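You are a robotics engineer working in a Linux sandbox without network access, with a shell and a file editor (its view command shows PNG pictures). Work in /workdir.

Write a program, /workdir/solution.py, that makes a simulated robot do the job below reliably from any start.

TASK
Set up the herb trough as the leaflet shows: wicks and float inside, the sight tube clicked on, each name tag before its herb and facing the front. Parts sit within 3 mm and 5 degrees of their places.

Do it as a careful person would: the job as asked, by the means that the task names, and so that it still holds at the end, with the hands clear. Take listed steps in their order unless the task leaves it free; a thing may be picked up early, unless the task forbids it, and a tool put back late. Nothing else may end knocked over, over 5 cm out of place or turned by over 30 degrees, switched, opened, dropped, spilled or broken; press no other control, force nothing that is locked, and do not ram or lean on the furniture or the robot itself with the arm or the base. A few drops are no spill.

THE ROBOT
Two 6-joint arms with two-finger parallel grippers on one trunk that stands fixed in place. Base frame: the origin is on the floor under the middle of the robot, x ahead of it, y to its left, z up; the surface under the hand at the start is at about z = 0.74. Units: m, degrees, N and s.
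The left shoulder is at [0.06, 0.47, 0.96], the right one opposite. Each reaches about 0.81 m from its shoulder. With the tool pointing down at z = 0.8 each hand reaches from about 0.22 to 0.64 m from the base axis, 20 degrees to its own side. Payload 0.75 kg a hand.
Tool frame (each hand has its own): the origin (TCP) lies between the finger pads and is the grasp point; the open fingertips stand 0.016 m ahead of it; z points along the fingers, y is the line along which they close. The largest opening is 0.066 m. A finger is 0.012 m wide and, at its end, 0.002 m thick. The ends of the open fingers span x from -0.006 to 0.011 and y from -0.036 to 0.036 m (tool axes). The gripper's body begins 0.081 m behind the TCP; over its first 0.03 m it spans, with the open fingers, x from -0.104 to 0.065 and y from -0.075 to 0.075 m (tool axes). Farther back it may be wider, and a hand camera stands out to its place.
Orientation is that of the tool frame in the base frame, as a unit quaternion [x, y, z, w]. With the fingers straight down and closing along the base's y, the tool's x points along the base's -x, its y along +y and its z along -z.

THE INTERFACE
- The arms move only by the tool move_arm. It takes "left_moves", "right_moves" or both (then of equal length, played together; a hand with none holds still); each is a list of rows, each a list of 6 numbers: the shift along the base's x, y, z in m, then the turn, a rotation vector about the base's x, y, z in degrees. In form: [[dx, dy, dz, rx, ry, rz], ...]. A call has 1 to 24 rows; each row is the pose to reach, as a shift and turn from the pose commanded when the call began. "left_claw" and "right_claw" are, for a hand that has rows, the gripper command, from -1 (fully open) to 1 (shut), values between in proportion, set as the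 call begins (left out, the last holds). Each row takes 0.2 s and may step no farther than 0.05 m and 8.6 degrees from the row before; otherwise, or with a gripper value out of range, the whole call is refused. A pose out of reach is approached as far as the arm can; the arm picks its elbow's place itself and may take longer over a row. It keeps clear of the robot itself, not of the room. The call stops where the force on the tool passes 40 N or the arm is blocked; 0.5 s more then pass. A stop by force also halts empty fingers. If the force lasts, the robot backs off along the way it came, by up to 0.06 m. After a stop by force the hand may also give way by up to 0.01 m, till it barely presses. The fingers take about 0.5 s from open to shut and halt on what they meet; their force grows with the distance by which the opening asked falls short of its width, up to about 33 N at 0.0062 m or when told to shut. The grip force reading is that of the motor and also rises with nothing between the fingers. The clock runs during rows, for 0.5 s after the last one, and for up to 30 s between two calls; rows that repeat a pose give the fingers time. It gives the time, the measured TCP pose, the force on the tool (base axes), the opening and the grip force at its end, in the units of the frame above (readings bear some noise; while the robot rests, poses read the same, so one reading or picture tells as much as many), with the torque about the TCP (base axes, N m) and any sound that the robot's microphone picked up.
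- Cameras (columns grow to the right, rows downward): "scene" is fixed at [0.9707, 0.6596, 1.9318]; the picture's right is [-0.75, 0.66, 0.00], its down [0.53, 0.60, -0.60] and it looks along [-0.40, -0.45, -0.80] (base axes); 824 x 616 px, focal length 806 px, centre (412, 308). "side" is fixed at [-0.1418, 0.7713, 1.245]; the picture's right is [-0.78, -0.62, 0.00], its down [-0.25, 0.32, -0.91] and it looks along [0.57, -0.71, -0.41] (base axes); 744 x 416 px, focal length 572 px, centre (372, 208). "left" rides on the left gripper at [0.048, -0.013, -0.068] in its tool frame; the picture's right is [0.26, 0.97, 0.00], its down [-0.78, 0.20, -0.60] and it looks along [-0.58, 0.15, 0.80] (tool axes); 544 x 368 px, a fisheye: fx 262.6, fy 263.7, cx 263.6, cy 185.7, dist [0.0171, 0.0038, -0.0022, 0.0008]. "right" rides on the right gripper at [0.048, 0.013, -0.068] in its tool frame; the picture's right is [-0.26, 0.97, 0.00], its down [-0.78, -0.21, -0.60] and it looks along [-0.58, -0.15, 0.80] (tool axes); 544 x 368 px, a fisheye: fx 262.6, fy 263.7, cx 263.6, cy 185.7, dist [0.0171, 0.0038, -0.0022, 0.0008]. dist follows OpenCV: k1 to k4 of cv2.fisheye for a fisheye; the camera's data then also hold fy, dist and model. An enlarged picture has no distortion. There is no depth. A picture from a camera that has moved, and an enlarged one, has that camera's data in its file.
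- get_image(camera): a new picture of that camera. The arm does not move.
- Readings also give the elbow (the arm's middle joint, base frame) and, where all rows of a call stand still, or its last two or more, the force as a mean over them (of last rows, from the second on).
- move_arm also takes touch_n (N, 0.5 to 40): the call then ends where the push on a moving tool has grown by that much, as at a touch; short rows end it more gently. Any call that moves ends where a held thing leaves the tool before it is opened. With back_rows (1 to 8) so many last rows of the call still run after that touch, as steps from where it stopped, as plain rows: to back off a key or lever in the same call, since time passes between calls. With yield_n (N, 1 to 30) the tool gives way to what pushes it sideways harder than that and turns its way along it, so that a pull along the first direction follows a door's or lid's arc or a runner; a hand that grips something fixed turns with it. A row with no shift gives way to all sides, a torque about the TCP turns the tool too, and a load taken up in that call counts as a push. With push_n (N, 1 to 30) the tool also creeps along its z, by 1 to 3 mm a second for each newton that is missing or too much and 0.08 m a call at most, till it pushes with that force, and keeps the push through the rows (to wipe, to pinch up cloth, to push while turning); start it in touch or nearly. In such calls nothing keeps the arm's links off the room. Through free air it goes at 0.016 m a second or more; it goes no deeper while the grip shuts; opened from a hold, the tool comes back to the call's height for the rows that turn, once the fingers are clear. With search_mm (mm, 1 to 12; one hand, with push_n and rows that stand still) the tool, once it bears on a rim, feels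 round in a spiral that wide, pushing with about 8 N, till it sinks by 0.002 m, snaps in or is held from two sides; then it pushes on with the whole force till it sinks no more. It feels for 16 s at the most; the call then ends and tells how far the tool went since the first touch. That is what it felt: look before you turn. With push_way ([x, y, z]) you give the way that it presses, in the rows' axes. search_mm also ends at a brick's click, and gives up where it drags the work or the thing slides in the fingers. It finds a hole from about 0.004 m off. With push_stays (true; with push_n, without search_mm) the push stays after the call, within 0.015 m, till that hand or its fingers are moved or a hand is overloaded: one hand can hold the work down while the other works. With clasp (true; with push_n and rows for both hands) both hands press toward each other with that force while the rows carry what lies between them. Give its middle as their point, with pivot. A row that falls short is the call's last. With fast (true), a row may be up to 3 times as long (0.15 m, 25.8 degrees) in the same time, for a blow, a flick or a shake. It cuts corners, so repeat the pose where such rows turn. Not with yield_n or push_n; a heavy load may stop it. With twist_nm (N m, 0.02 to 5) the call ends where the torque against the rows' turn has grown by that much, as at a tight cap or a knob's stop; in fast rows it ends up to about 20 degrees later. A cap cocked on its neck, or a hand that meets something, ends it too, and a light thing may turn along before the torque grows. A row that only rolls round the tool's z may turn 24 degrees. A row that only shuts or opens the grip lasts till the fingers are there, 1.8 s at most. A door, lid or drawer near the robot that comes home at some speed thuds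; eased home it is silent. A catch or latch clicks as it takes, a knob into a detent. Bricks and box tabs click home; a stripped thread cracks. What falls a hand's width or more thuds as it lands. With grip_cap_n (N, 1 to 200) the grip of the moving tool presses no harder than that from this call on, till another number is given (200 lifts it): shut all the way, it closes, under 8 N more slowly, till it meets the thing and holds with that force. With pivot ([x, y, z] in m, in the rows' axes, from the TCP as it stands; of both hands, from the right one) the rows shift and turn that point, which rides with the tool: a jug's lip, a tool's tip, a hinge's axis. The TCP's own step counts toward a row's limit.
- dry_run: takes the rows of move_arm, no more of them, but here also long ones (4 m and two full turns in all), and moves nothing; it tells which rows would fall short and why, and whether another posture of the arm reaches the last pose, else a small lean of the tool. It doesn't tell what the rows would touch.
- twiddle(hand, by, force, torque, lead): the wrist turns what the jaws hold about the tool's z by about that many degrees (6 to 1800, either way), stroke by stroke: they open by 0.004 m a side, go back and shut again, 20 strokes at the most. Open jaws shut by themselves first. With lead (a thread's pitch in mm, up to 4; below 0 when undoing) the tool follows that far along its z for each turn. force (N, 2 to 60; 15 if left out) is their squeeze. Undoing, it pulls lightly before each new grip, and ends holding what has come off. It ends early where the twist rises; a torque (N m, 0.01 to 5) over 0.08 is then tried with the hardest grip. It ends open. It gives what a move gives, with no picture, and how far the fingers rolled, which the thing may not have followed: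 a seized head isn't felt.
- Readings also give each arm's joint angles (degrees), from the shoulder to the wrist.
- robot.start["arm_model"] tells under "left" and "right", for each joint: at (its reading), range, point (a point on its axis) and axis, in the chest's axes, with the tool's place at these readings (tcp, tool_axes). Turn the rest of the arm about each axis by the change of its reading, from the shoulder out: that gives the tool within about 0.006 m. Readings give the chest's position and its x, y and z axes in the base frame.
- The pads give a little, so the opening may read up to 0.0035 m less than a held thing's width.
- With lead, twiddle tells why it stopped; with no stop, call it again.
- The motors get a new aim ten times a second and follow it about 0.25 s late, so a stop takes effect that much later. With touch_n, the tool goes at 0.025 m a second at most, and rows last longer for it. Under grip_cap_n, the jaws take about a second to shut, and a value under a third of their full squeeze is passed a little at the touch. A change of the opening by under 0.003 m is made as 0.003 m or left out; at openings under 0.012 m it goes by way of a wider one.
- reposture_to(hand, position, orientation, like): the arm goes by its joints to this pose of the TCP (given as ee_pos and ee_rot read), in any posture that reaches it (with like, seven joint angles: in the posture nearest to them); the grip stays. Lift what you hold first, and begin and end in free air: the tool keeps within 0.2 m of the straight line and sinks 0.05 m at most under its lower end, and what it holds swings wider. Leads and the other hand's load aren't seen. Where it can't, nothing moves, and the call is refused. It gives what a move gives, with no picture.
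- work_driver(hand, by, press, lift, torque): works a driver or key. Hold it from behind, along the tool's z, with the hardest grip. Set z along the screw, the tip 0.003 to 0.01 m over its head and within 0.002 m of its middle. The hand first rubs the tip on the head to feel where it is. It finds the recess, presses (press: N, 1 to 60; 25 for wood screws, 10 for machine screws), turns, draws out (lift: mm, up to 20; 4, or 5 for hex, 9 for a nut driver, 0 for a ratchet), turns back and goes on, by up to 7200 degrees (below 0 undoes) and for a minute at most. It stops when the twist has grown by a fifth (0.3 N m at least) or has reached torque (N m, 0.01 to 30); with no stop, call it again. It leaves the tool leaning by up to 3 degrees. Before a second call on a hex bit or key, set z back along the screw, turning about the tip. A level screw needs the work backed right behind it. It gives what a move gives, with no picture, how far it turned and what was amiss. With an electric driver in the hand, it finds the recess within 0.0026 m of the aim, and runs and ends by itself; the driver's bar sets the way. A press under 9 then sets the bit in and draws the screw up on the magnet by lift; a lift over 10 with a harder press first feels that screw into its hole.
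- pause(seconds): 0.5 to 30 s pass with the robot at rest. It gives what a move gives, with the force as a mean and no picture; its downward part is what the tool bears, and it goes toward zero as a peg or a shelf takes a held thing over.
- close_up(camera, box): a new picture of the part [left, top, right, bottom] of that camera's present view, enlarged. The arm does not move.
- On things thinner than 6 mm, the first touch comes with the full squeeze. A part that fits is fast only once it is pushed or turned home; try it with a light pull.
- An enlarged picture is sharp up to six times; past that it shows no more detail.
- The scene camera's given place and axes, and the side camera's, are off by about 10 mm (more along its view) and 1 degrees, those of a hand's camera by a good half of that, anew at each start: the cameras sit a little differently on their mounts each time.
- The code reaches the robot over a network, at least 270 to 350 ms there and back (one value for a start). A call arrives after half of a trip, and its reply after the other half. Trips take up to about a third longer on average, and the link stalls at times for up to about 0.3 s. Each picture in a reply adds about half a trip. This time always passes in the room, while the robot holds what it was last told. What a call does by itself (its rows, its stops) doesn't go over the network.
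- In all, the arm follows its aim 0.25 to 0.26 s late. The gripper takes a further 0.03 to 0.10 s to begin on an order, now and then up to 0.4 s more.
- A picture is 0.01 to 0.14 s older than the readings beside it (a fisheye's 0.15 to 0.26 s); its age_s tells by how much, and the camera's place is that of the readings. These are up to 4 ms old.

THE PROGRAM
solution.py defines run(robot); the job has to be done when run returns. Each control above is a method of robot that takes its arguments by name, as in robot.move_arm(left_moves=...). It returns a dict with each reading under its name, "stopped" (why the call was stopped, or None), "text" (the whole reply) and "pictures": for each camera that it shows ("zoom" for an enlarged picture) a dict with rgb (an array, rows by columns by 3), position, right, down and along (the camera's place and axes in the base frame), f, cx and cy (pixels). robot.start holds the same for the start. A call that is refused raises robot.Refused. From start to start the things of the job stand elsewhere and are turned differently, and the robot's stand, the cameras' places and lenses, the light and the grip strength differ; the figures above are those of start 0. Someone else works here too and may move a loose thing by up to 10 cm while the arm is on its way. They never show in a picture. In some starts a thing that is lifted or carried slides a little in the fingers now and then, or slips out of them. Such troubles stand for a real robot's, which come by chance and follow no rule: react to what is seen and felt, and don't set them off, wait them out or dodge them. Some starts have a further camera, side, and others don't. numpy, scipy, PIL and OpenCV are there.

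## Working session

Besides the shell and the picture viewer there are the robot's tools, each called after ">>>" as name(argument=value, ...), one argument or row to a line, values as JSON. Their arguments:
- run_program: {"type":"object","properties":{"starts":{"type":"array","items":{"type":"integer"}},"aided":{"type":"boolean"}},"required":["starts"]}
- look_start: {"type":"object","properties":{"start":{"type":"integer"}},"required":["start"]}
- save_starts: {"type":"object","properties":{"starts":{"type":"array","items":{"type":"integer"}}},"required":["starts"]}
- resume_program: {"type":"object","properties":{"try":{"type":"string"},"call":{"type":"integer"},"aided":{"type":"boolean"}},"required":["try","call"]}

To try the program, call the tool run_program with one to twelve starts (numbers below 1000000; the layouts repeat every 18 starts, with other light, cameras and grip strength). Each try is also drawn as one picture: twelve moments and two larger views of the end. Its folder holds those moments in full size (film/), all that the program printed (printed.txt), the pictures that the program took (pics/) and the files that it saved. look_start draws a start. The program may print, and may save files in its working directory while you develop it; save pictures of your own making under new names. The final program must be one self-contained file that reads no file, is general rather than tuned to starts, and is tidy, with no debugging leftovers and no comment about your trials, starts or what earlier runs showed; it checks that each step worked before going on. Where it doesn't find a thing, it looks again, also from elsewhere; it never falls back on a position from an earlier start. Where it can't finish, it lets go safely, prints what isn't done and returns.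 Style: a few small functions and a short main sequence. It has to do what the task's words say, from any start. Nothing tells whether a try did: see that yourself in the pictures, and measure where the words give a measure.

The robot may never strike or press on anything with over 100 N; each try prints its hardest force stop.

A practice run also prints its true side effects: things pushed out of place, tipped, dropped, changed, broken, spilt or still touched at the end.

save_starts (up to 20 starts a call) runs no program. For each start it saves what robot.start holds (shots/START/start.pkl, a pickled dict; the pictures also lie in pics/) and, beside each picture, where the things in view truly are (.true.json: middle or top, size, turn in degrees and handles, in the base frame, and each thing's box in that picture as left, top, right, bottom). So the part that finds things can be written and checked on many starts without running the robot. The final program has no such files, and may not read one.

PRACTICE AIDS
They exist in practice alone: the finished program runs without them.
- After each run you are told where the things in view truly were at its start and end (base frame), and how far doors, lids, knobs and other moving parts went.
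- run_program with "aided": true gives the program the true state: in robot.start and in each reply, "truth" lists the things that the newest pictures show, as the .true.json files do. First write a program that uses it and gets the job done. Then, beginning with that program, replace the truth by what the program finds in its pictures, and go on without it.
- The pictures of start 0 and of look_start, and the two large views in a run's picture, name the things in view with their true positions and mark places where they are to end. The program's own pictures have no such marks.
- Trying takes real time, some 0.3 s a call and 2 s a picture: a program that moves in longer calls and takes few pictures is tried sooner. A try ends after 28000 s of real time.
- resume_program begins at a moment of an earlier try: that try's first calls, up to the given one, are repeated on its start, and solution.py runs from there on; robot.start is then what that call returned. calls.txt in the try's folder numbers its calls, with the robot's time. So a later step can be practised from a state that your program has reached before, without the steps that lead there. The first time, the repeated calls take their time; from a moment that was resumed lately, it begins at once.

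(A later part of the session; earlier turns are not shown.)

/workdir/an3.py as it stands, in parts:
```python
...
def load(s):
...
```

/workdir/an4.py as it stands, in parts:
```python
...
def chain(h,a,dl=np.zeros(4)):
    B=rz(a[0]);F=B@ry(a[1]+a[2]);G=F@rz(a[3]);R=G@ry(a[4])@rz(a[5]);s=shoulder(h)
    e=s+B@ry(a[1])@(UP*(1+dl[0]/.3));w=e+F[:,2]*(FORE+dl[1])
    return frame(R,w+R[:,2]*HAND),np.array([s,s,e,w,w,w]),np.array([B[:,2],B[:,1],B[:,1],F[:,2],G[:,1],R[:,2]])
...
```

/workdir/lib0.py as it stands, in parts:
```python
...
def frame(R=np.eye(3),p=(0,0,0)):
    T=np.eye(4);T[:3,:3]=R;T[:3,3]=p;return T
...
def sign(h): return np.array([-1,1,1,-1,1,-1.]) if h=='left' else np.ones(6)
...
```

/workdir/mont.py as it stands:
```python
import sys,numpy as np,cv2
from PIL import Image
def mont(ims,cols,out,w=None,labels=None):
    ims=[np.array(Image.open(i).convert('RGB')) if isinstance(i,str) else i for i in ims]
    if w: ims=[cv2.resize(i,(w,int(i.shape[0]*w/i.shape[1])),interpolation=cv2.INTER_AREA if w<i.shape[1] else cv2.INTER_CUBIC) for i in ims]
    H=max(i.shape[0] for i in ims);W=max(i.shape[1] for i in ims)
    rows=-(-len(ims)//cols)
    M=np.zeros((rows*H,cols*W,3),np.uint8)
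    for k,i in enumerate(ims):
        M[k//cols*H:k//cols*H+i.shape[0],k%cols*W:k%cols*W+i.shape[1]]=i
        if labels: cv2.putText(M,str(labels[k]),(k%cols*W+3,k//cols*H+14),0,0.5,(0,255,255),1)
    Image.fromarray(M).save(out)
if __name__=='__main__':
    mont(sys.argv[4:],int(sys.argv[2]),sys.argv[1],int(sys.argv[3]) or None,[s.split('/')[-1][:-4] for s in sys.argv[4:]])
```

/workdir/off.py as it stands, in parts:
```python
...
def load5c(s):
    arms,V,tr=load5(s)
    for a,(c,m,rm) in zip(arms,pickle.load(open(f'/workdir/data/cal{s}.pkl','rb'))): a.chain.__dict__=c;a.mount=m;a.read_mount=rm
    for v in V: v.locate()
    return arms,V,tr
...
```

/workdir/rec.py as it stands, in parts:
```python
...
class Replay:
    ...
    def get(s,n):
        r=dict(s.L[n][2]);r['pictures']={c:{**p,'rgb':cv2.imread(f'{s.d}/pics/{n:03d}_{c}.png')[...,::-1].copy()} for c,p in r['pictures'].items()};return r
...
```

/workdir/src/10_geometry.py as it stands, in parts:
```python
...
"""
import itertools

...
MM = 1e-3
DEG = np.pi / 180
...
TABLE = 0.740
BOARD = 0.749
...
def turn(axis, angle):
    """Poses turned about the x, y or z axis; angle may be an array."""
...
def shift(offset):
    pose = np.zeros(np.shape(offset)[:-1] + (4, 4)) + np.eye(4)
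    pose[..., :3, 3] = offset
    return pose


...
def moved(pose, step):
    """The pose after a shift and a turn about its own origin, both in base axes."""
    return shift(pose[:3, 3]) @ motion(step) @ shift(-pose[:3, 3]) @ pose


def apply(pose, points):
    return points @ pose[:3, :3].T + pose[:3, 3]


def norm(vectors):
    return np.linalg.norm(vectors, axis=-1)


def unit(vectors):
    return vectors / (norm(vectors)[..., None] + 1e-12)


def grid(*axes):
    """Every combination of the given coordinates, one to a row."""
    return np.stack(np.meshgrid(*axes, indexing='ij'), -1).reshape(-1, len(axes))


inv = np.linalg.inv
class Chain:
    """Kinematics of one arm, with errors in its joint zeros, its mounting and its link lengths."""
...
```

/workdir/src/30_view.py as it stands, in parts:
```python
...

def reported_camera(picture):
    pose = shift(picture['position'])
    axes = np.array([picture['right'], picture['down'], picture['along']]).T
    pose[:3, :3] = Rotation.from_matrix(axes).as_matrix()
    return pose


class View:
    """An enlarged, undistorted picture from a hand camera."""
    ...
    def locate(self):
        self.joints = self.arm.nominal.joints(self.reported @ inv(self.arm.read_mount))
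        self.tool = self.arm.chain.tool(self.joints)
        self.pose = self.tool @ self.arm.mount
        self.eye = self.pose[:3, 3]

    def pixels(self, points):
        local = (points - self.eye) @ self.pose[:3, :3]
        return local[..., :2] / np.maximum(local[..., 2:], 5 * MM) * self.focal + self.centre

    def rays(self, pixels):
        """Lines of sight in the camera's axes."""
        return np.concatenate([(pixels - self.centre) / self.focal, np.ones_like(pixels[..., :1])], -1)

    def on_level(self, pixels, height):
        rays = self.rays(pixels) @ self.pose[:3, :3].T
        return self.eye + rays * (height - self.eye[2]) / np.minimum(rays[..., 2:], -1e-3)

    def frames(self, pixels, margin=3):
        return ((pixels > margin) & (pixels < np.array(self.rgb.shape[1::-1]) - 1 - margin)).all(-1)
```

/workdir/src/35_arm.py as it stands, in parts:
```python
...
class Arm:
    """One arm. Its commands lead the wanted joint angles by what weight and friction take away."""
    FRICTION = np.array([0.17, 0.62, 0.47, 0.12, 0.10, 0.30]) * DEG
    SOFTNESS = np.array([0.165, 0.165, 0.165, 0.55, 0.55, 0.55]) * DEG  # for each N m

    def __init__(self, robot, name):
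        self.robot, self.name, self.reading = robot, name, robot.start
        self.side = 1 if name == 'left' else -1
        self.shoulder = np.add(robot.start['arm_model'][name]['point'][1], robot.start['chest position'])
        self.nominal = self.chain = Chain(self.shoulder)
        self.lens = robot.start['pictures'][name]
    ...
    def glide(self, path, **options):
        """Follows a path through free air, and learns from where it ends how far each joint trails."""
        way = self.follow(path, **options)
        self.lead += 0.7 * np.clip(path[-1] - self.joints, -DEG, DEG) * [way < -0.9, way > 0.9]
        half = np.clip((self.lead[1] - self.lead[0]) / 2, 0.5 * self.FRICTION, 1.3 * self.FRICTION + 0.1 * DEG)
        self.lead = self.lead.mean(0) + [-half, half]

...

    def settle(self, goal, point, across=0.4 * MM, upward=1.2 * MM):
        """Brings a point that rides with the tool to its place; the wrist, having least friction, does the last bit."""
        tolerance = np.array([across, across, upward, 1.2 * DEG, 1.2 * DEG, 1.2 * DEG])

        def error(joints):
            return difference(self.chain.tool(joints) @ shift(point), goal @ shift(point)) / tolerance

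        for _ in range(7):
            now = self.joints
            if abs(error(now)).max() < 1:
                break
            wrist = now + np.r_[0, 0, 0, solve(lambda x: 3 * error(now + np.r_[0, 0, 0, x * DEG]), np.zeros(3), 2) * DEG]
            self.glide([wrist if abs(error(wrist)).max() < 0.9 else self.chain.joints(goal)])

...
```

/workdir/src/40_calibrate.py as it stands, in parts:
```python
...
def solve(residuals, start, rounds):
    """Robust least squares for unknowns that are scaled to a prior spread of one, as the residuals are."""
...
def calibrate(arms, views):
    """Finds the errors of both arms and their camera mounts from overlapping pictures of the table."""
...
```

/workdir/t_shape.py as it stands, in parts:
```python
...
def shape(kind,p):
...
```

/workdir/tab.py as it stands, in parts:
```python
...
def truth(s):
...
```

```bash
cd /workdir; cat > src/20_shapes.py <<'E'


# ---------------------------------------------------------------- shapes, given in mm

def ring(z, radius, half_x=0, half_y=0, at=(0, 0)):
    """A level circle, or a rectangle whose corners have that radius."""
    angles = (np.arange(4)[:, None] + np.linspace(0, 1, 6 if radius < 15 else 10)) * np.pi / 2
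    corners = np.maximum([half_x - radius, half_y - radius], 0) * [[1, 1], [-1, 1], [-1, -1], [1, -1]]
    points = (corners[:, None] + radius * np.stack([np.cos(angles), np.sin(angles)], -1)).reshape(-1, 2)
    return np.c_[points + at, np.full(len(points), z)]


def lathe(*profile, at=(0, 0)):
    return np.concatenate([ring(z, radius, at=at) for z, radius in profile])


def spread_out(points, count):
    """That many of the points, as far from each other as may be."""
    chosen, nearest = [], np.full(len(points), np.inf)
    for _ in range(min(count, len(points))):
        chosen.append(nearest.argmax())
        nearest = np.minimum(nearest, norm(points - points[chosen[-1]]))
    return points[chosen]


class Piece:
    """A convex piece. One with a colour is looked for in pictures; a solid one hides things and is kept clear of."""

    def __init__(self, colour, corners, solid=True):
        self.corners = np.unique(np.round(corners, 6), axis=0) * MM
        self.low, self.high = self.corners.min(0), self.corners.max(0)
        self.flat = self.low[2] == self.high[2]
        self.colour, self.solid = colour, solid and not self.flat
        if not self.flat:
            self.hull = ConvexHull(self.corners)
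            self.faces = np.unique(self.hull.equations.round(5), axis=0)

    def distance(self, points):
        """About how far outside the points lie, in the piece's own frame; below zero inside."""
        return (points @ self.faces[:, :3].T + self.faces[:, 3]).max(-1)

    def hides(self, eye, points):
        """Whether the piece lies between the eye and each point, in the piece's own frame."""
        start = self.faces[:, :3] @ eye + self.faces[:, 3] + 0.1 * MM
        rate = (points - eye) @ self.faces[:, :3].T + 1e-12
        cut = -start / rate
        return np.where(rate < 0, cut, 0).max(1, initial=0) < np.where(rate > 0, cut, 1).min(1, initial=1)

    def skin(self, count):
        shares = grid(range(9), range(9), range(9))
        points = shares[shares.sum(1) == 8] / 8 @ self.corners[self.hull.simplices]
        return spread_out(np.r_[self.corners, points.reshape(-1, 3)], count)


def finger_sections(gap, levels):
    """Corners of the cross-sections of both fingers, in the tool's frame."""
    table = np.array([(-80, -24, 22, 8, 27), (-53, -32, 32, 7, 27), (-35, -25, 26, 5, 25), (16, -4, 8, 0, 2)])
    bounds = np.array([np.interp(levels, table[:, 0], column) for column in table.T]).T
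    finger = np.concatenate([grid(row[1:3], row[3:5], row[:1]) for row in bounds]) * MM + gap / 2 * Y
    return np.array([finger, finger * [1, -1, 1]])


def hand_body(side):
    """Points on the rail, camera, motor, bracket and wrist of a hand, in the tool's frame."""
    bracket = [(x, y, z) for x, z in ((-63, -114), (-105, -94), (-116, -118), (-75, -138)) for y in (-27, 27)]
    blocks = [(grid([-24, 14], [-75, 75], [-103, -76]), 50), (grid([40, 67], -13 * side + np.array([-16, 16]), [-96, -68]), 20),
              (grid([-62, 45], [-22, 22], [-132, -100]), 14), (bracket, 22), (grid([-38, 38], [-30, 30], [-230, -132]), 14)]
    return np.concatenate([Piece(None, corners).skin(count) for corners, count in blocks])


POT_PLACES = [(-100, 14), (-20, 14), (60, 14)]
TAG_PLACES = [(-100, -40), (-20, -40), (60, -40)]
GAUGE_PLACE = (118, 23)
HERBS = {'basil': 'white', 'chives': 'yellow', 'sage': 'blue'}
SPINS = turn('z', np.arange(0, 360, 10) * DEG)


class Part:
    """A thing of the job. Its origin is the middle of its foot."""
    stances = [np.eye(4)]  # the ways it may rest on a level surface
    symmetries = np.eye(4)[None]

    def __init__(self, name, pieces):
        self.name, self.pieces, self.pose = name, pieces, None
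        self.solids = [piece for piece in pieces if piece.solid]
        self.skin = np.concatenate([piece.skin(20 + int(400 * norm(piece.high - piece.low))) for piece in self.solids])
        self.middle = (self.skin.min(0) + self.skin.max(0)) / 2
        self.radius = norm(self.skin - self.middle).max()


class Trough(Part):
    def __init__(self):
        pieces = [Piece('clay', np.r_[ring(0, 7, 149.6, 61.3), ring(74.3, 7, 149.7, 61.7)], solid=False)]
        for side in (1, -1):
            pieces += [Piece(None, grid([-146, 146], [side * 57, side * 61], [1, 74])),
                       Piece(None, grid([-146, 146], [side * 51, side * 57], [62, 68])),
                       Piece(None, grid([side * 145, side * 149], [-57, 57], [1, 74]))]
        for at in POT_PLACES:
            pieces += [Piece('light', ring(16, 10.5, at=at)), Piece('dark', ring(15.5, 6.6, at=at))]
        pieces += [Piece('light', ring(16.5, 17.3, at=GAUGE_PLACE)), Piece('dark', ring(16, 13.7, at=GAUGE_PLACE))]
        super().__init__('trough', pieces)


class Deck(Part):
    def __init__(self):
        pieces = [Piece('grey', np.r_[ring(8, 7, 144.8, 57), ring(15, 7, 144.8, 57)]),
                  Piece(None, lathe((0, 7.5), (22.8, 7.5), at=GAUGE_PLACE)), Piece('any', ring(15.1, 11, at=(118, -28)))]
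        for colour, hole, slot in zip(HERBS.values(), POT_PLACES, TAG_PLACES):
            pieces += [Piece(colour, ring(15.1, 33.7, at=hole)), Piece('dark', ring(15.1, 0, 7.4, 2.2, at=slot))]
        super().__init__('deck', pieces)


class Wick(Part):
    stances = [np.eye(4), shift(6 * MM * Z) @ turn('y', np.pi / 2)]
    symmetries = np.r_[SPINS, SPINS @ shift(41 * MM * Z) @ turn('y', np.pi)]

    def __init__(self):
        super().__init__('wick', [Piece('white', lathe((0, 4.5), (1.5, 6), (39.5, 6), (41, 4.5)))])


class Float(Part):
    stances = [np.eye(4), shift(13 * MM * Z) @ turn('y', np.pi / 2)]
    symmetries = SPINS

    def __init__(self):
        super().__init__('float', [Piece('white', lathe((0, 11.5), (1.5, 13), (28.5, 13))),
                                   Piece('red', lathe((28.5, 2.3), (87, 2.3), (88.3, 1)))])


class Tube(Part):
    stances = [np.eye(4), shift(11 * MM * Z) @ turn('y', np.pi / 2)]
    symmetries = SPINS

    def __init__(self):
        super().__init__('sight tube', [Piece('green', lathe((42, 11), (47.2, 11), (50, 8.2))),
                                        Piece('glass', lathe((0, 11), (42, 11)))])


class Pot(Part):
    stances = [np.eye(4), shift(29 * MM * Z) @ turn('y', np.pi / 2)]
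    symmetries = SPINS

    def __init__(self, herb):
        super().__init__(f'{herb} pot', [Piece(HERBS[herb], lathe((36, 29.2), (56, 29.2))),
                                         Piece(HERBS[herb], lathe((0, 20), (23, 24.7), (36, 25.2))),
                                         Piece(None, lathe((56, 12), (78, 24), (108, 24), (114, 16)))])


class Tag(Part):
    stances = [np.eye(4), *(shift(2 * MM * Z) @ turn('x', np.array([np.pi, -np.pi]) / 2))]

    def __init__(self, herb):
        super().__init__(f'{herb} tag', [Piece(HERBS[herb], grid([-22, 22], [-2, 2], [13, 37])),
                                         Piece(None, grid([-7, 7], [-2, 2], [0, 13]))])
E
python3 - <<'E'
s=open('/workdir/src/30_view.py').read()
s=s.replace('''def reported_camera''','''def tone(rgb, colour):
    """How much pixels look like a colour; above zero they count as it."""
    red, green, blue = np.moveaxis(np.log(rgb.astype(np.float32) + 8), -1, 0)
    u, v = red - green, green - blue
    return {
        'white': lambda: 0.28 - np.hypot(u, v) + 0.25 * (green - 5),
        'grey': lambda: 0.2 - np.hypot(u + 0.04, v + 0.04) + 0.3 * np.minimum(green - 4.2, 0),
        'glass': lambda: 0.4 - np.hypot(u, v),
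        'blue': lambda: -0.6 * u - 0.8 * v - 0.22,
        'yellow': lambda: np.minimum(v - 2.2 * u - 0.3, 4 * u + 0.5),
        'green': lambda: 2 * np.minimum(v, 0) - u - 0.15,
        'red': lambda: u - 1.3 * v - 0.25,
        'clay': lambda: u - 0.8 * v - 0.12,
        'wood': lambda: np.minimum(np.minimum(v - 0.24, v - 0.95 * u), 2.2 * u + 0.2 - v),
        'light': lambda: green,
        'dark': lambda: -green,
    }[colour]()


def reported_camera''')
s=s.replace('''        self.eye = self.pose[:3, 3]
''','''        self.eye = self.pose[:3, 3]

    @functools.cached_property
    def unobscured(self):
        """The pixels that the hand's own fingers leave free."""
        free = np.ones(self.rgb.shape[:2], np.uint8)
        for finger in finger_sections(self.gap, np.linspace(-80, 16, 25)):
            points = apply(self.tool, (finger[:, None] + grid(*[[-MM, MM]] * 3)).reshape(-1, 3))
            pixels = self.pixels(points[self.depth(points) > 5 * MM])
            cv2.fillConvexPoly(free, cv2.convexHull(pixels.astype(np.int32)), 0)
        return free

    def depth(self, points):
        return (points - self.eye) @ self.pose[:3, 2]
''')
s+='''
    def colours(self, pixels):
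        """The colours at a table of pixels."""
        return cv2.remap(self.rgb, pixels.astype(np.float32), None, cv2.INTER_LINEAR, borderMode=cv2.BORDER_REPLICATE)

    def shows(self, points, parts):
        """Whether each point is in the picture, with neither a finger nor one of the parts before it."""
        pixels = self.pixels(points)
        seen = self.frames(pixels)
        seen[seen] = self.unobscured[tuple(pixels[seen].astype(int).T[::-1])] > 0
        seen[seen] = in_sight(self.eye, points[seen], parts)
        return seen


def in_sight(eye, points, parts):
    """Whether none of the parts lies between the eye and each point."""
    seen, ways = np.ones(len(points), bool), unit(points - eye)
    for part in parts:
        towards = apply(part.pose, part.middle) - eye
        near = (ways @ towards) ** 2 > towards @ towards - part.radius ** 2
        if near.any():
            local = inv(part.pose)
            for piece in part.solids:
                seen[near] &= ~piece.hides(apply(local, eye), apply(local, points[near]))
    return seen
'''
open('/workdir/src/30_view.py','w').write(s)
s=open('/workdir/src/10_geometry.py').read().replace('import itertools','import functools\nimport itertools');open('/workdir/src/10_geometry.py','w').write(s)
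s=open('/workdir/src/35_arm.py').read().replace('[0.17, 0.62, 0.47, 0.12, 0.10, 0.30]','[0.17, 0.65, 0.50, 0.16, 0.16, 0.30]').replace('self.lead += 0.7','self.lead += 0.45').replace('across=0.4 * MM','across=0.7 * MM');open('/workdir/src/35_arm.py','w').write(s)
E
cat > src/50_fit.py <<'E'


# ---------------------------------------------------------------- fitting a part's outline to the edges in pictures

def outline(part, view, others):
    """Points on the part (in its own frame) that lie on a visible outline, their normals in the picture and colours."""
    eye, found = apply(inv(part.pose), view.eye), []
    for piece in part.pieces:
        if piece.colour is None:
            continue
        ways = piece.corners - eye
        axis = unit(np.clip(eye, piece.low, piece.high) - eye)
        across = np.linalg.svd(axis[None])[2][1:]
        order = cv2.convexHull((ways @ across.T / (ways @ axis + 1e-9)[:, None]).astype(np.float32), returnPoints=False)
        loop = piece.corners[np.r_[order.ravel(), order[0]]]
        length = np.r_[0, np.cumsum(norm(np.diff(loop, axis=0)))]
        stations = np.linspace(0.3 * MM, length[-1], 30 + int(150 * length[-1]), endpoint=False)
        edge = np.searchsorted(length, stations) - 1
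        along = unit(loop[edge + 1] - loop[edge])
        points = loop[edge] + along * (stations - length[edge])[:, None]
        out = unit(np.cross(points - eye, along))
        out *= np.sign(((points - piece.corners.mean(0)) * out).sum(1))[:, None]
        pixels, ahead, outside = view.pixels(apply(part.pose, np.array([points, points + MM * along, points + MM * out])))
        normals = unit(ahead - pixels)[:, ::-1] * [1, -1]
        normals *= np.sign((normals * (outside - pixels)).sum(1))[:, None]
        keep = np.ones(len(points), bool)
        for other in part.solids:
            if other is not piece and other.colour == piece.colour:
                keep &= ~other.hides(eye, eye + 5 * (points + 1.5 * MM * out - eye))
        found.append((points[keep], normals[keep], np.full(keep.sum(), piece.colour)))
    points, normals, colours = map(np.concatenate, zip(*found))
    seen = view.shows(apply(part.pose, points), [part, *others])
    return points[seen], normals[seen], colours[seen]


def find_edges(view, points, normals, colours, reach):
    """How far out along each normal the best edge of the right colour lies, in pixels, and how clear it is."""
    pixel = max(1.0, view.focal / 600)
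    span = np.maximum(reach * view.focal / view.depth(points), 2.5 * pixel)
    step = max(0.5 * pixel, span.max() / 40)
    offsets = np.arange(-int(span.max() / step) - 5, int(span.max() / step) + 6) * step
    lines = view.pixels(points)[:, None] + normals[:, None] * offsets[:, None]
    sideways = normals[:, None, ::-1] * [pixel, -pixel]
    rgb = np.mean([view.colours(lines + k * sideways) for k in (-1, 0, 1)], 0)
    roots = np.sqrt(rgb)
    sharpness = norm(roots[:, 6:-2] - roots[:, 2:-6])
    agreement = np.ones_like(sharpness)
    for colour in set(colours) - {'any'}:
        tones = tone(rgb[colours == colour], colour)
        inside = 1 if colour in ('light', 'dark') else np.clip(1.3 + 4 * tones[:, :-8], 0, 1)
        agreement[colours == colour] = np.clip((tones[:, :-8] - tones[:, 8:]) / 0.12, 0, 1) * inside
    offsets = offsets[4:-4]
    peaks = (sharpness >= np.roll(sharpness, 1, 1)) & (sharpness >= np.roll(sharpness, -1, 1)) & (abs(offsets) <= span[:, None])
    merit = np.minimum(sharpness, np.sqrt(sharpness)) * agreement * peaks
    best = np.clip((merit * (1 - 0.5 * abs(offsets) / span[:, None])).argmax(1), 1, len(offsets) - 2)
    rows = np.arange(len(best))
    before, top, after = (sharpness[rows, best + k] for k in (-1, 0, 1))
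    fraction = np.clip((after - before) / np.maximum(2 * (2 * top - before - after), 1e-6), -1, 1)
    return offsets[best] + step * fraction, np.minimum(merit[rows, best] / 0.8, 1)


def fit(part, views, others, freedom, reach=5 * MM):
    """Moves the part's pose onto the edges in the views; returns the share of its outline that is confirmed.

    Each row of freedom is a step (shift and turn) by which the pose may well be off.
    """
    start, x = part.pose, np.zeros(len(freedom))
    for stage, reach in enumerate(np.geomspace(reach, 1.2 * MM, 6)):
        if stage % 3 == 0:
            outlines = [(view, *outline(part, view, others)) for view in views]
        rows = [edge_equations(part, *entry, reach) for entry in outlines if len(entry[1])]
        if not rows:
            return 0.0
        slopes, misses, clarity, blur = map(np.concatenate, zip(*rows))
        slopes, change = slopes @ freedom.T, 0 * x
        for scale in (1, 0.5, 0.25, 0.25):
            weights = clarity ** 2 / (1 + ((misses - slopes @ change) / (scale * reach + blur)) ** 2) ** 2
            weighted = slopes.T * weights / (2 * blur + 0.1 * reach) ** 2
            change = np.linalg.solve(weighted @ slopes + np.eye(len(x)), weighted @ misses - x)
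        x = x + change
        part.pose = moved(start, x @ freedom)
    return ((abs(misses - slopes @ change) < 2.5 * blur) & (clarity > 0.4)).sum() / (len(misses) + 5)


def edge_equations(part, view, points, normals, colours, reach):
    """For each outline point: how a step moves it outward, how far out its edge lies, how clear and how blurred."""
    points = apply(part.pose, points)
    misses, clarity = find_edges(view, points, normals, colours, reach)
    pixel = view.depth(points) / view.focal
    outward = np.c_[normals, -(normals * view.rays(view.pixels(points))[:, :2]).sum(1)] @ view.pose[:3, :3].T
    return np.c_[outward, np.cross(points - part.pose[:3, 3], outward)], misses * pixel, clarity, 0.2 * MM + 0.4 * pixel


def slack(across, upward, tilt, spin):
    """The freedom of a resting thing, from mm and degrees."""
    return np.diag([across * MM, across * MM, upward * MM, tilt * DEG, tilt * DEG, spin * DEG])
E
cat > src/55_find.py <<'E'


# ---------------------------------------------------------------- finding parts

class Voxels:
    """The space over the table, with how well the views agree on each colour in each cell."""
    CELL = np.array([3, 3, 6]) * MM
    ORIGIN = np.array([0.15, -0.75, TABLE + 3 * MM])
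    SIZE = (230, 470, 22)
    COLOURS = ('wood', 'white', 'grey', 'blue', 'yellow', 'green', 'red', 'clay')

    def __init__(self, views):
        self.views = views
        self.counts = self.tally({view: [tone(view.rgb, colour) > 0 for colour in self.COLOURS] + [True] for view in views})

    def tally(self, masks):
        """For each kind of mask, in how many views a cell falls on it."""
        counts = np.zeros((len(masks[self.views[0]]), self.SIZE[2], *self.SIZE[:2]), np.uint8)
        for view in self.views:
            bits = sum((mask * view.unobscured).astype(np.uint16) << k for k, mask in enumerate(masks[view]))
            lens = np.array([[view.focal, 0, view.centre[0]], [0, view.focal, view.centre[1]], Z])
            for level in range(self.SIZE[2]):
                plane = np.c_[self.CELL * Y, self.CELL * X, self.ORIGIN + level * self.CELL * Z - view.eye]
                warp = lens @ view.pose[:3, :3].T @ plane
                flat = cv2.warpPerspective(bits, warp, self.SIZE[1::-1], flags=cv2.INTER_NEAREST | cv2.WARP_INVERSE_MAP)
                flat *= np.arange(self.SIZE[1]) * warp[2, 0] > -np.arange(self.SIZE[0])[:, None] * warp[2, 1] - warp[2, 2]
                for k in range(len(counts)):
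                    counts[k, level] += flat & (1 << k) > 0
        return np.moveaxis(counts, 1, -1)

    def votes(self, colour):
        count = self.counts[self.COLOURS.index(colour)].astype(np.float32)
        return count / (0.8 * (count + self.counts[0]) + np.float32(0.2) * self.counts[-1] + 0.5)

    def candidates(self, part, supports):
        """Poses in which the part's first piece fills cells of its colour and has none round it, best first."""
        piece, found = part.pieces[0], []
        votes = self.votes(piece.colour).ravel()
        middle = (piece.low + piece.high) / 2
        skin = piece.skin(60) - middle
        normals = piece.faces[((skin * 1.01 + middle) @ piece.faces[:, :3].T + piece.faces[:, 3]).argmax(1), :3]
        strides = np.array([self.SIZE[1] * self.SIZE[2], self.SIZE[2], 1])
        large = part.radius > 0.1
        for stance, support in itertools.product(part.stances, supports):
            height = support + apply(stance, middle)[2]
            cells = grid(*[range(0, size, 1 + 2 * large) for size in self.SIZE[:2]], [round((height - self.ORIGIN[2]) / self.CELL[2])])
            cells = cells[votes.take(cells @ strides, mode='clip') > 0.2]
            round_about = len(part.symmetries) > 1 and abs(stance[2, 2]) > 0.9
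            for heading in [0] if round_about else np.arange(0, 360, 5 if large else 15) * DEG:
                pose = turn('z', heading) @ stance
                points, out = skin @ pose[:3, :3].T, normals @ pose[:3, :3].T
                inner, outer = (votes.take((cells @ strides)[:, None] + np.rint(probe / self.CELL).astype(int) @ strides, mode='clip').mean(1)
                                for probe in (points - 2 * MM * out, (points + 7 * MM * out)[abs(out[:, 2]) < 0.8]))
                merit = inner - outer
                for _ in range(6 if len(cells) else 0):
                    best = merit.argmax()
                    place = np.r_[(self.ORIGIN + cells[best] * self.CELL)[:2], height]
                    found.append((merit[best], shift(place - apply(pose, middle)) @ pose))
                    merit[norm(cells - cells[best]) < 8] = -1
        return [pose for merit, pose in sorted(found, key=lambda entry: -entry[0]) if merit > 0.1]


def overlaps(part, others):
    """Whether the part reaches well into another."""
    points = apply(part.pose, part.skin)
    return any((piece.distance(apply(inv(other.pose), points)) < -1.5 * MM).mean() > 0.2 for other in others for piece in other.solids)


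def best_views(part, views, others, count=6):
    """The views that show the part best, from different sides."""
    points, chosen = apply(part.pose, part.pieces[0].corners), []
    merit = np.array([view.shows(points, others).mean() ** 2 / norm(view.eye - points[0]) for view in views])
    ways = unit(np.array([view.eye for view in views]) - points[0])
    while len(chosen) < count and merit.max() > 0.3:
        chosen.append(views[merit.argmax()])
        merit *= np.minimum(norm(ways - ways[merit.argmax()]) / 0.4, 1)
    return chosen


def find(part, voxels, others, supports):
    """Gives the part the pose at which the views show it best; returns whether they do show it."""
    tried, best, best_share = [], None, 0.5
    probes = np.array([[0, 0, 0], 0.05 * Z, 0.04 * X * (len(part.symmetries) == 1)])
    for pose in voxels.candidates(part, supports):
        part.pose = pose
        if any(norm(apply(pose, probes) - old).max() < 0.025 for old in tried) or overlaps(part, others):
            continue
        tried.append(apply(pose, probes))
        views = best_views(part, voxels.views, others)
        lying = abs(pose[2, 2]) < 0.9
        share = fit(part, views, others, slack(8, 4, 8 if lying else 0.5, 10), 6 * MM + 0.06 * part.radius)
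        DEBUG(part, share, len(views))
        if share > best_share and len(views) > 1 and not overlaps(part, others):
            best, best_share = part.pose, share
        if len(tried) >= (3 if best_share > 0.7 else 10):
            break
    part.pose = best
    return best is not None
E
cat >> off.py <<'E'
from rec import Replay,End,records
def load6(d):
    R=Replay(d);arms=[Arm(R,n) for n in('left','right')];V=[]
    for n,(name,k,r) in enumerate(R.L):
        for a in arms:
            if a.name+'_moves' in k: a.reading=r
            if k.get('camera')==a.name and len(V)<28: V.append(View(a,R.get(n)['pictures']['zoom']))
    if not os.path.exists(d+'/cal.pkl'):
        calibrate(arms,V);pickle.dump([(a.chain.__dict__,a.mount,a.read_mount) for a in arms],open(d+'/cal.pkl','wb'))
    for a,(c,m,rm) in zip(arms,pickle.load(open(d+'/cal.pkl','rb'))): a.chain=Chain(a.shoulder);a.chain.__dict__=c;a.mount=m;a.read_mount=rm
    for v in V: v.locate()
    return arms,V,R.start.get('truth')
def DEBUG(*a): pass
E
cat > t_find.py <<'E'
import off
from off import *
from tab import truth
for s in sys.argv[1:]:
    arms,V,_=load6(f'runs/006_start{s}') if int(s)<9 else load5c(s);tr=truth(int(s));V=[v for v in V if v.focal<400]
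    t=time.time();vox=Voxels(V);t1=time.time()-t
    parts=[Trough(),Deck(),*map(Pot,HERBS),*map(Tag,HERBS),Float(),Tube(),Wick(),Wick(),Wick()];known=[];out=[]
    for p in parts:
        log=[];off.DEBUG=lambda p,sh,n:log.append('%d'%(sh*100))
        if find(p,vox,known,[TABLE,BOARD+.001]+[.757]*(p.name=='deck')):
            known.append(p);c=apply(p.pose,p.middle);e=min(norm(c-t['centre']) for t in tr if p.name.split()[0] in t['name'] and p.name.split()[-1] in t['name'])
            out.append('%s %.0f%s[%s]'%(p.name[:2]+p.name[-2:],e/MM,'!!!'*int(e>.008),','.join(log)))
        else: out.append('%s MISSING[%s]'%(p.name,','.join(log)))
    print(s,'t %.1f %.1f'%(t1,time.time()-t),' '.join(out))
E
python3 t_find.py 0 1 2 3 4 10 > /tmp/o 2>&1 & python3 t_find.py 5 6 7 8 16 17; wait; cat /tmp/o
```

```text
[ WARN:0@0.232] global loadsave.cpp:275 findDecoder imread_('runs/006_start0/pics/004_zoom.png'): can't open/read file: check file path/integrity
Traceback (most recent call last):
  File "/workdir/t_find.py", line 5, in <module>
    arms,V,_=load6(f'runs/006_start{s}') if int(s)<9 else load5c(s);tr=truth(int(s));V=[v for v in V if v.focal<400]
             ~~~~~^^^^^^^^^^^^^^^^^^^^^^
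  File "/workdir/off.py", line 46, in load6
    if k.get('camera')==a.name and len(V)<28: V.append(View(a,R.get(n)['pictures']['zoom']))
                                                              ~~~~~^^^
  File "/workdir/rec.py", line 25, in get
    r=dict(s.L[n][2]);r['pictures']={c:{**p,'rgb':cv2.imread(f'{s.d}/pics/{n:03d}_{c}.png')[...,::-1].copy()} for c,p in r['pictures'].items()};return r
                                                  ~~~~~~~~~~~~~~~~~~~~~~~~~~~~~~~~~~~~~~~~~^^^^^^^^^^
TypeError: 'NoneType' object is not subscriptable[ WARN:0@0.232] global loadsave.cpp:275 findDecoder imread_('runs/006_start5/pics/004_zoom.png'): can't open/read file: check file path/integrity
Traceback (most recent call last):
  File "/workdir/t_find.py", line 5, in <module>
    arms,V,_=load6(f'runs/006_start{s}') if int(s)<9 else load5c(s);tr=truth(int(s));V=[v for v in V if v.focal<400]
             ~~~~~^^^^^^^^^^^^^^^^^^^^^^
  File "/workdir/off.py", line 46, in load6
    if k.get('camera')==a.name and len(V)<28: V.append(View(a,R.get(n)['pictures']['zoom']))
                                                              ~~~~~^^^
  File "/workdir/rec.py", line 25, in get
    r=dict(s.L[n][2]);r['pictures']={c:{**p,'rgb':cv2.imread(f'{s.d}/pics/{n:03d}_{c}.png')[...,::-1].copy()} for c,p in r['pictures'].items()};return r
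                                                  ~~~~~~~~~~~~~~~~~~~~~~~~~~~~~~~~~~~~~~~~~^^^^^^^^^^
TypeError: 'NoneType' object is not subscriptable
```

```bash
cd /workdir && ls && wc -l src/*.py && ls runs/006_start0/pics | head -20 && head -20 runs/006_start0/calls.txt && cat rec.py && cat off.py && cat t_find.py
```

```text
__pycache__
an1.py
an2.py
an3.py
an4.py
an5.py
an6.py
an7.py
build.py
data
dev_survey.py
kin.py
lib0.py
mont.py
off.py
pics
plot.py
rec.py
runs
sfm.py
shots
solution.py
src
start0
t_cal.py
t_col.py
t_find.py
t_gauge.py
t_servo.py
t_shape.py
tab.py
v
  117 src/10_geometry.py
  154 src/20_shapes.py
   98 src/30_view.py
  131 src/35_arm.py
  119 src/40_calibrate.py
   96 src/50_fit.py
   98 src/55_find.py
  813 total
000_left.json
000_left.png
000_right.json
000_right.png
000_scene.json
000_scene.png
000_side.json
000_side.png
005_zoom.json
005_zoom.png
007_zoom.json
007_zoom.png
010_zoom.json
010_zoom.png
012_zoom.json
012_zoom.png
015_zoom.json
015_zoom.png
017_zoom.json
017_zoom.png
1 3.2 s move_arm
2 5.4 s move_arm
3 7.2 s move_arm
4 7.6 s close_up
5 10.0 s move_arm
6 10.3 s close_up
7 12.7 s move_arm
8 13.0 s close_up
9 15.8 s move_arm
10 16.1 s close_up
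11 18.3 s move_arm
12 18.6 s close_up
13 21.4 s move_arm
14 21.7 s close_up
15 25.1 s move_arm
16 25.4 s close_up
17 27.8 s move_arm
18 28.1 s close_up
19 31.9 s move_arm
20 32.3 s close_up
# dev only: records every call of a run so that it can be replayed offline
import pickle,time,cv2,numpy as np
class Rec:
    def __init__(s,robot):
        s._r=robot;s.start=robot.start;s.Refused=robot.Refused;s.f=open('rec.pkl','wb');s.n=0;s.put('start',{},robot.start);s.t=0
    def put(s,name,k,r):
        r=dict(r);r['pictures']={c:{**p,'rgb':cv2.imencode('.png',p['rgb'],[cv2.IMWRITE_PNG_COMPRESSION,1])[1] if name=='start' else None} for c,p in r.get('pictures',{}).items()}
        pickle.dump((name,k,r),s.f);s.f.flush()
    def __getattr__(s,name):
        def call(**k):
            r=getattr(s._r,name)(**k);s.n+=1;s.put(name,k,r);s.t=r.get('time_s',s.t);s.last=r;return r
        return call
def records(d):
    f=open(d+'/rec.pkl','rb');L=[]
    try:
        while True: L.append(pickle.load(f))
    except (EOFError,pickle.UnpicklingError): return L
class End(BaseException): pass
class Replay:
    class Refused(Exception): pass
    def __init__(s,d):
        s.d=d;s.L=records(d);s.n=0;s.start=s.L[0][2];s.t=0
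        for p in s.start['pictures'].values(): p['rgb']=cv2.imdecode(p['rgb'],1)
    def get(s,n):
        r=dict(s.L[n][2]);r['pictures']={c:{**p,'rgb':cv2.imread(f'{s.d}/pics/{n:03d}_{c}.png')[...,::-1].copy()} for c,p in r['pictures'].items()};return r
    def __getattr__(s,name):
        def call(**k):
            s.n+=1
            if s.n>=len(s.L) or s.L[s.n][0]!=name: raise End(s.n)
            r=s.get(s.n);s.t=r.get('time_s',s.t);s.last=r;return r
        return call
# offline helpers
import glob,pickle,sys,time,os
os.environ['OPENBLAS_NUM_THREADS']='1'
for _f in sorted(glob.glob('/workdir/src/[0-9]*.py')): exec(compile(open(_f).read(),_f,'exec'))
from mont import mont
np.set_printoptions(precision=2,suppress=True,linewidth=220)
class FakeArm:
    def __init__(s,name,start):
        s.name=name;s.shoulder=np.array([.06,.47 if name=='left' else -.47,.96]);s.nominal=Chain(s.shoulder);s.chain=Chain(s.shoulder);s.r=start
        s.read_mount=inv(s.read_pose())@reported_camera(start['pictures'][name]);s.mount=s.read_mount
    @property
    def gap(s): return s.r[s.name+'_finger_gap']
    def read_pose(s):
        T=shift(s.r[s.name+'_ee_pos']);T[:3,:3]=Rotation.from_quat(s.r[s.name+'_ee_rot']).as_matrix();return T
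def load5(s):
    L=pickle.load(open(f'/workdir/runs/005_start{s}/log.pkl','rb'))
    arms={h:FakeArm(h,L['start']) for h in('left','right')};V=[]
    for p in L['pics']:
        if p['cam'] in arms:
            arms[p['cam']].r=p['r'];v=View(arms[p['cam']],p['pic']);v.tag=p['tag'];V.append(v)
    return list(arms.values()),V,L['start']['truth']
def load5c(s):
    arms,V,tr=load5(s)
    for a,(c,m,rm) in zip(arms,pickle.load(open(f'/workdir/data/cal{s}.pkl','rb'))): a.chain.__dict__=c;a.mount=m;a.read_mount=rm
    for v in V: v.locate()
    return arms,V,tr
def crop(v,P,half,size=400,gamma=1):
    """view re-aimed at the point P, half = half width in m at that point"""
    import copy
    w=copy.copy(v);z=unit(P-v.eye);x=unit(np.cross(v.pose[:3,1],z));w.pose=v.pose.copy();w.pose[:3,:3]=np.c_[x,np.cross(z,x),z]
    w.focal=size/2/half*norm(P-v.eye);w.centre=np.array([size/2-.5]*2)
    px=np.stack(np.meshgrid(np.arange(size),np.arange(size)),-1).astype(float)
    m=v.pixels(w.rays(px)@w.pose[:3,:3].T+v.eye).astype(np.float32)
    w.rgb=(255*(cv2.remap(v.rgb,m,None,cv2.INTER_CUBIC)/255)**gamma).astype(np.uint8);return w
def line(w,P,col=(0,255,0),closed=False):
    cv2.polylines(w.rgb,[np.clip(w.pixels(P)*16,-1e6,1e6).round().astype(np.int32)],closed,col,1,cv2.LINE_AA,4)
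def dots(w,P,col=(0,255,0),r=1):
    for p in w.pixels(np.atleast_2d(P)):
        if abs(p).max()<1e4: cv2.circle(w.rgb,tuple(int(x) for x in (p*16).round()),int(r*16),col,-1,cv2.LINE_AA,4)
from rec import Replay,End,records
def load6(d):
    R=Replay(d);arms=[Arm(R,n) for n in('left','right')];V=[]
    for n,(name,k,r) in enumerate(R.L):
        for a in arms:
            if a.name+'_moves' in k: a.reading=r
            if k.get('camera')==a.name and len(V)<28: V.append(View(a,R.get(n)['pictures']['zoom']))
    if not os.path.exists(d+'/cal.pkl'):
        calibrate(arms,V);pickle.dump([(a.chain.__dict__,a.mount,a.read_mount) for a in arms],open(d+'/cal.pkl','wb'))
    for a,(c,m,rm) in zip(arms,pickle.load(open(d+'/cal.pkl','rb'))): a.chain=Chain(a.shoulder);a.chain.__dict__=c;a.mount=m;a.read_mount=rm
    for v in V: v.locate()
    return arms,V,R.start.get('truth')
def DEBUG(*a): pass
import off
from off import *
from tab import truth
for s in sys.argv[1:]:
    arms,V,_=load6(f'runs/006_start{s}') if int(s)<9 else load5c(s);tr=truth(int(s));V=[v for v in V if v.focal<400]
    t=time.time();vox=Voxels(V);t1=time.time()-t
    parts=[Trough(),Deck(),*map(Pot,HERBS),*map(Tag,HERBS),Float(),Tube(),Wick(),Wick(),Wick()];known=[];out=[]
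    for p in parts:
        log=[];off.DEBUG=lambda p,sh,n:log.append('%d'%(sh*100))
        if find(p,vox,known,[TABLE,BOARD+.001]+[.757]*(p.name=='deck')):
            known.append(p);c=apply(p.pose,p.middle);e=min(norm(c-t['centre']) for t in tr if p.name.split()[0] in t['name'] and p.name.split()[-1] in t['name'])
            out.append('%s %.0f%s[%s]'%(p.name[:2]+p.name[-2:],e/MM,'!!!'*int(e>.008),','.join(log)))
        else: out.append('%s MISSING[%s]'%(p.name,','.join(log)))
    print(s,'t %.1f %.1f'%(t1,time.time()-t),' '.join(out))
```

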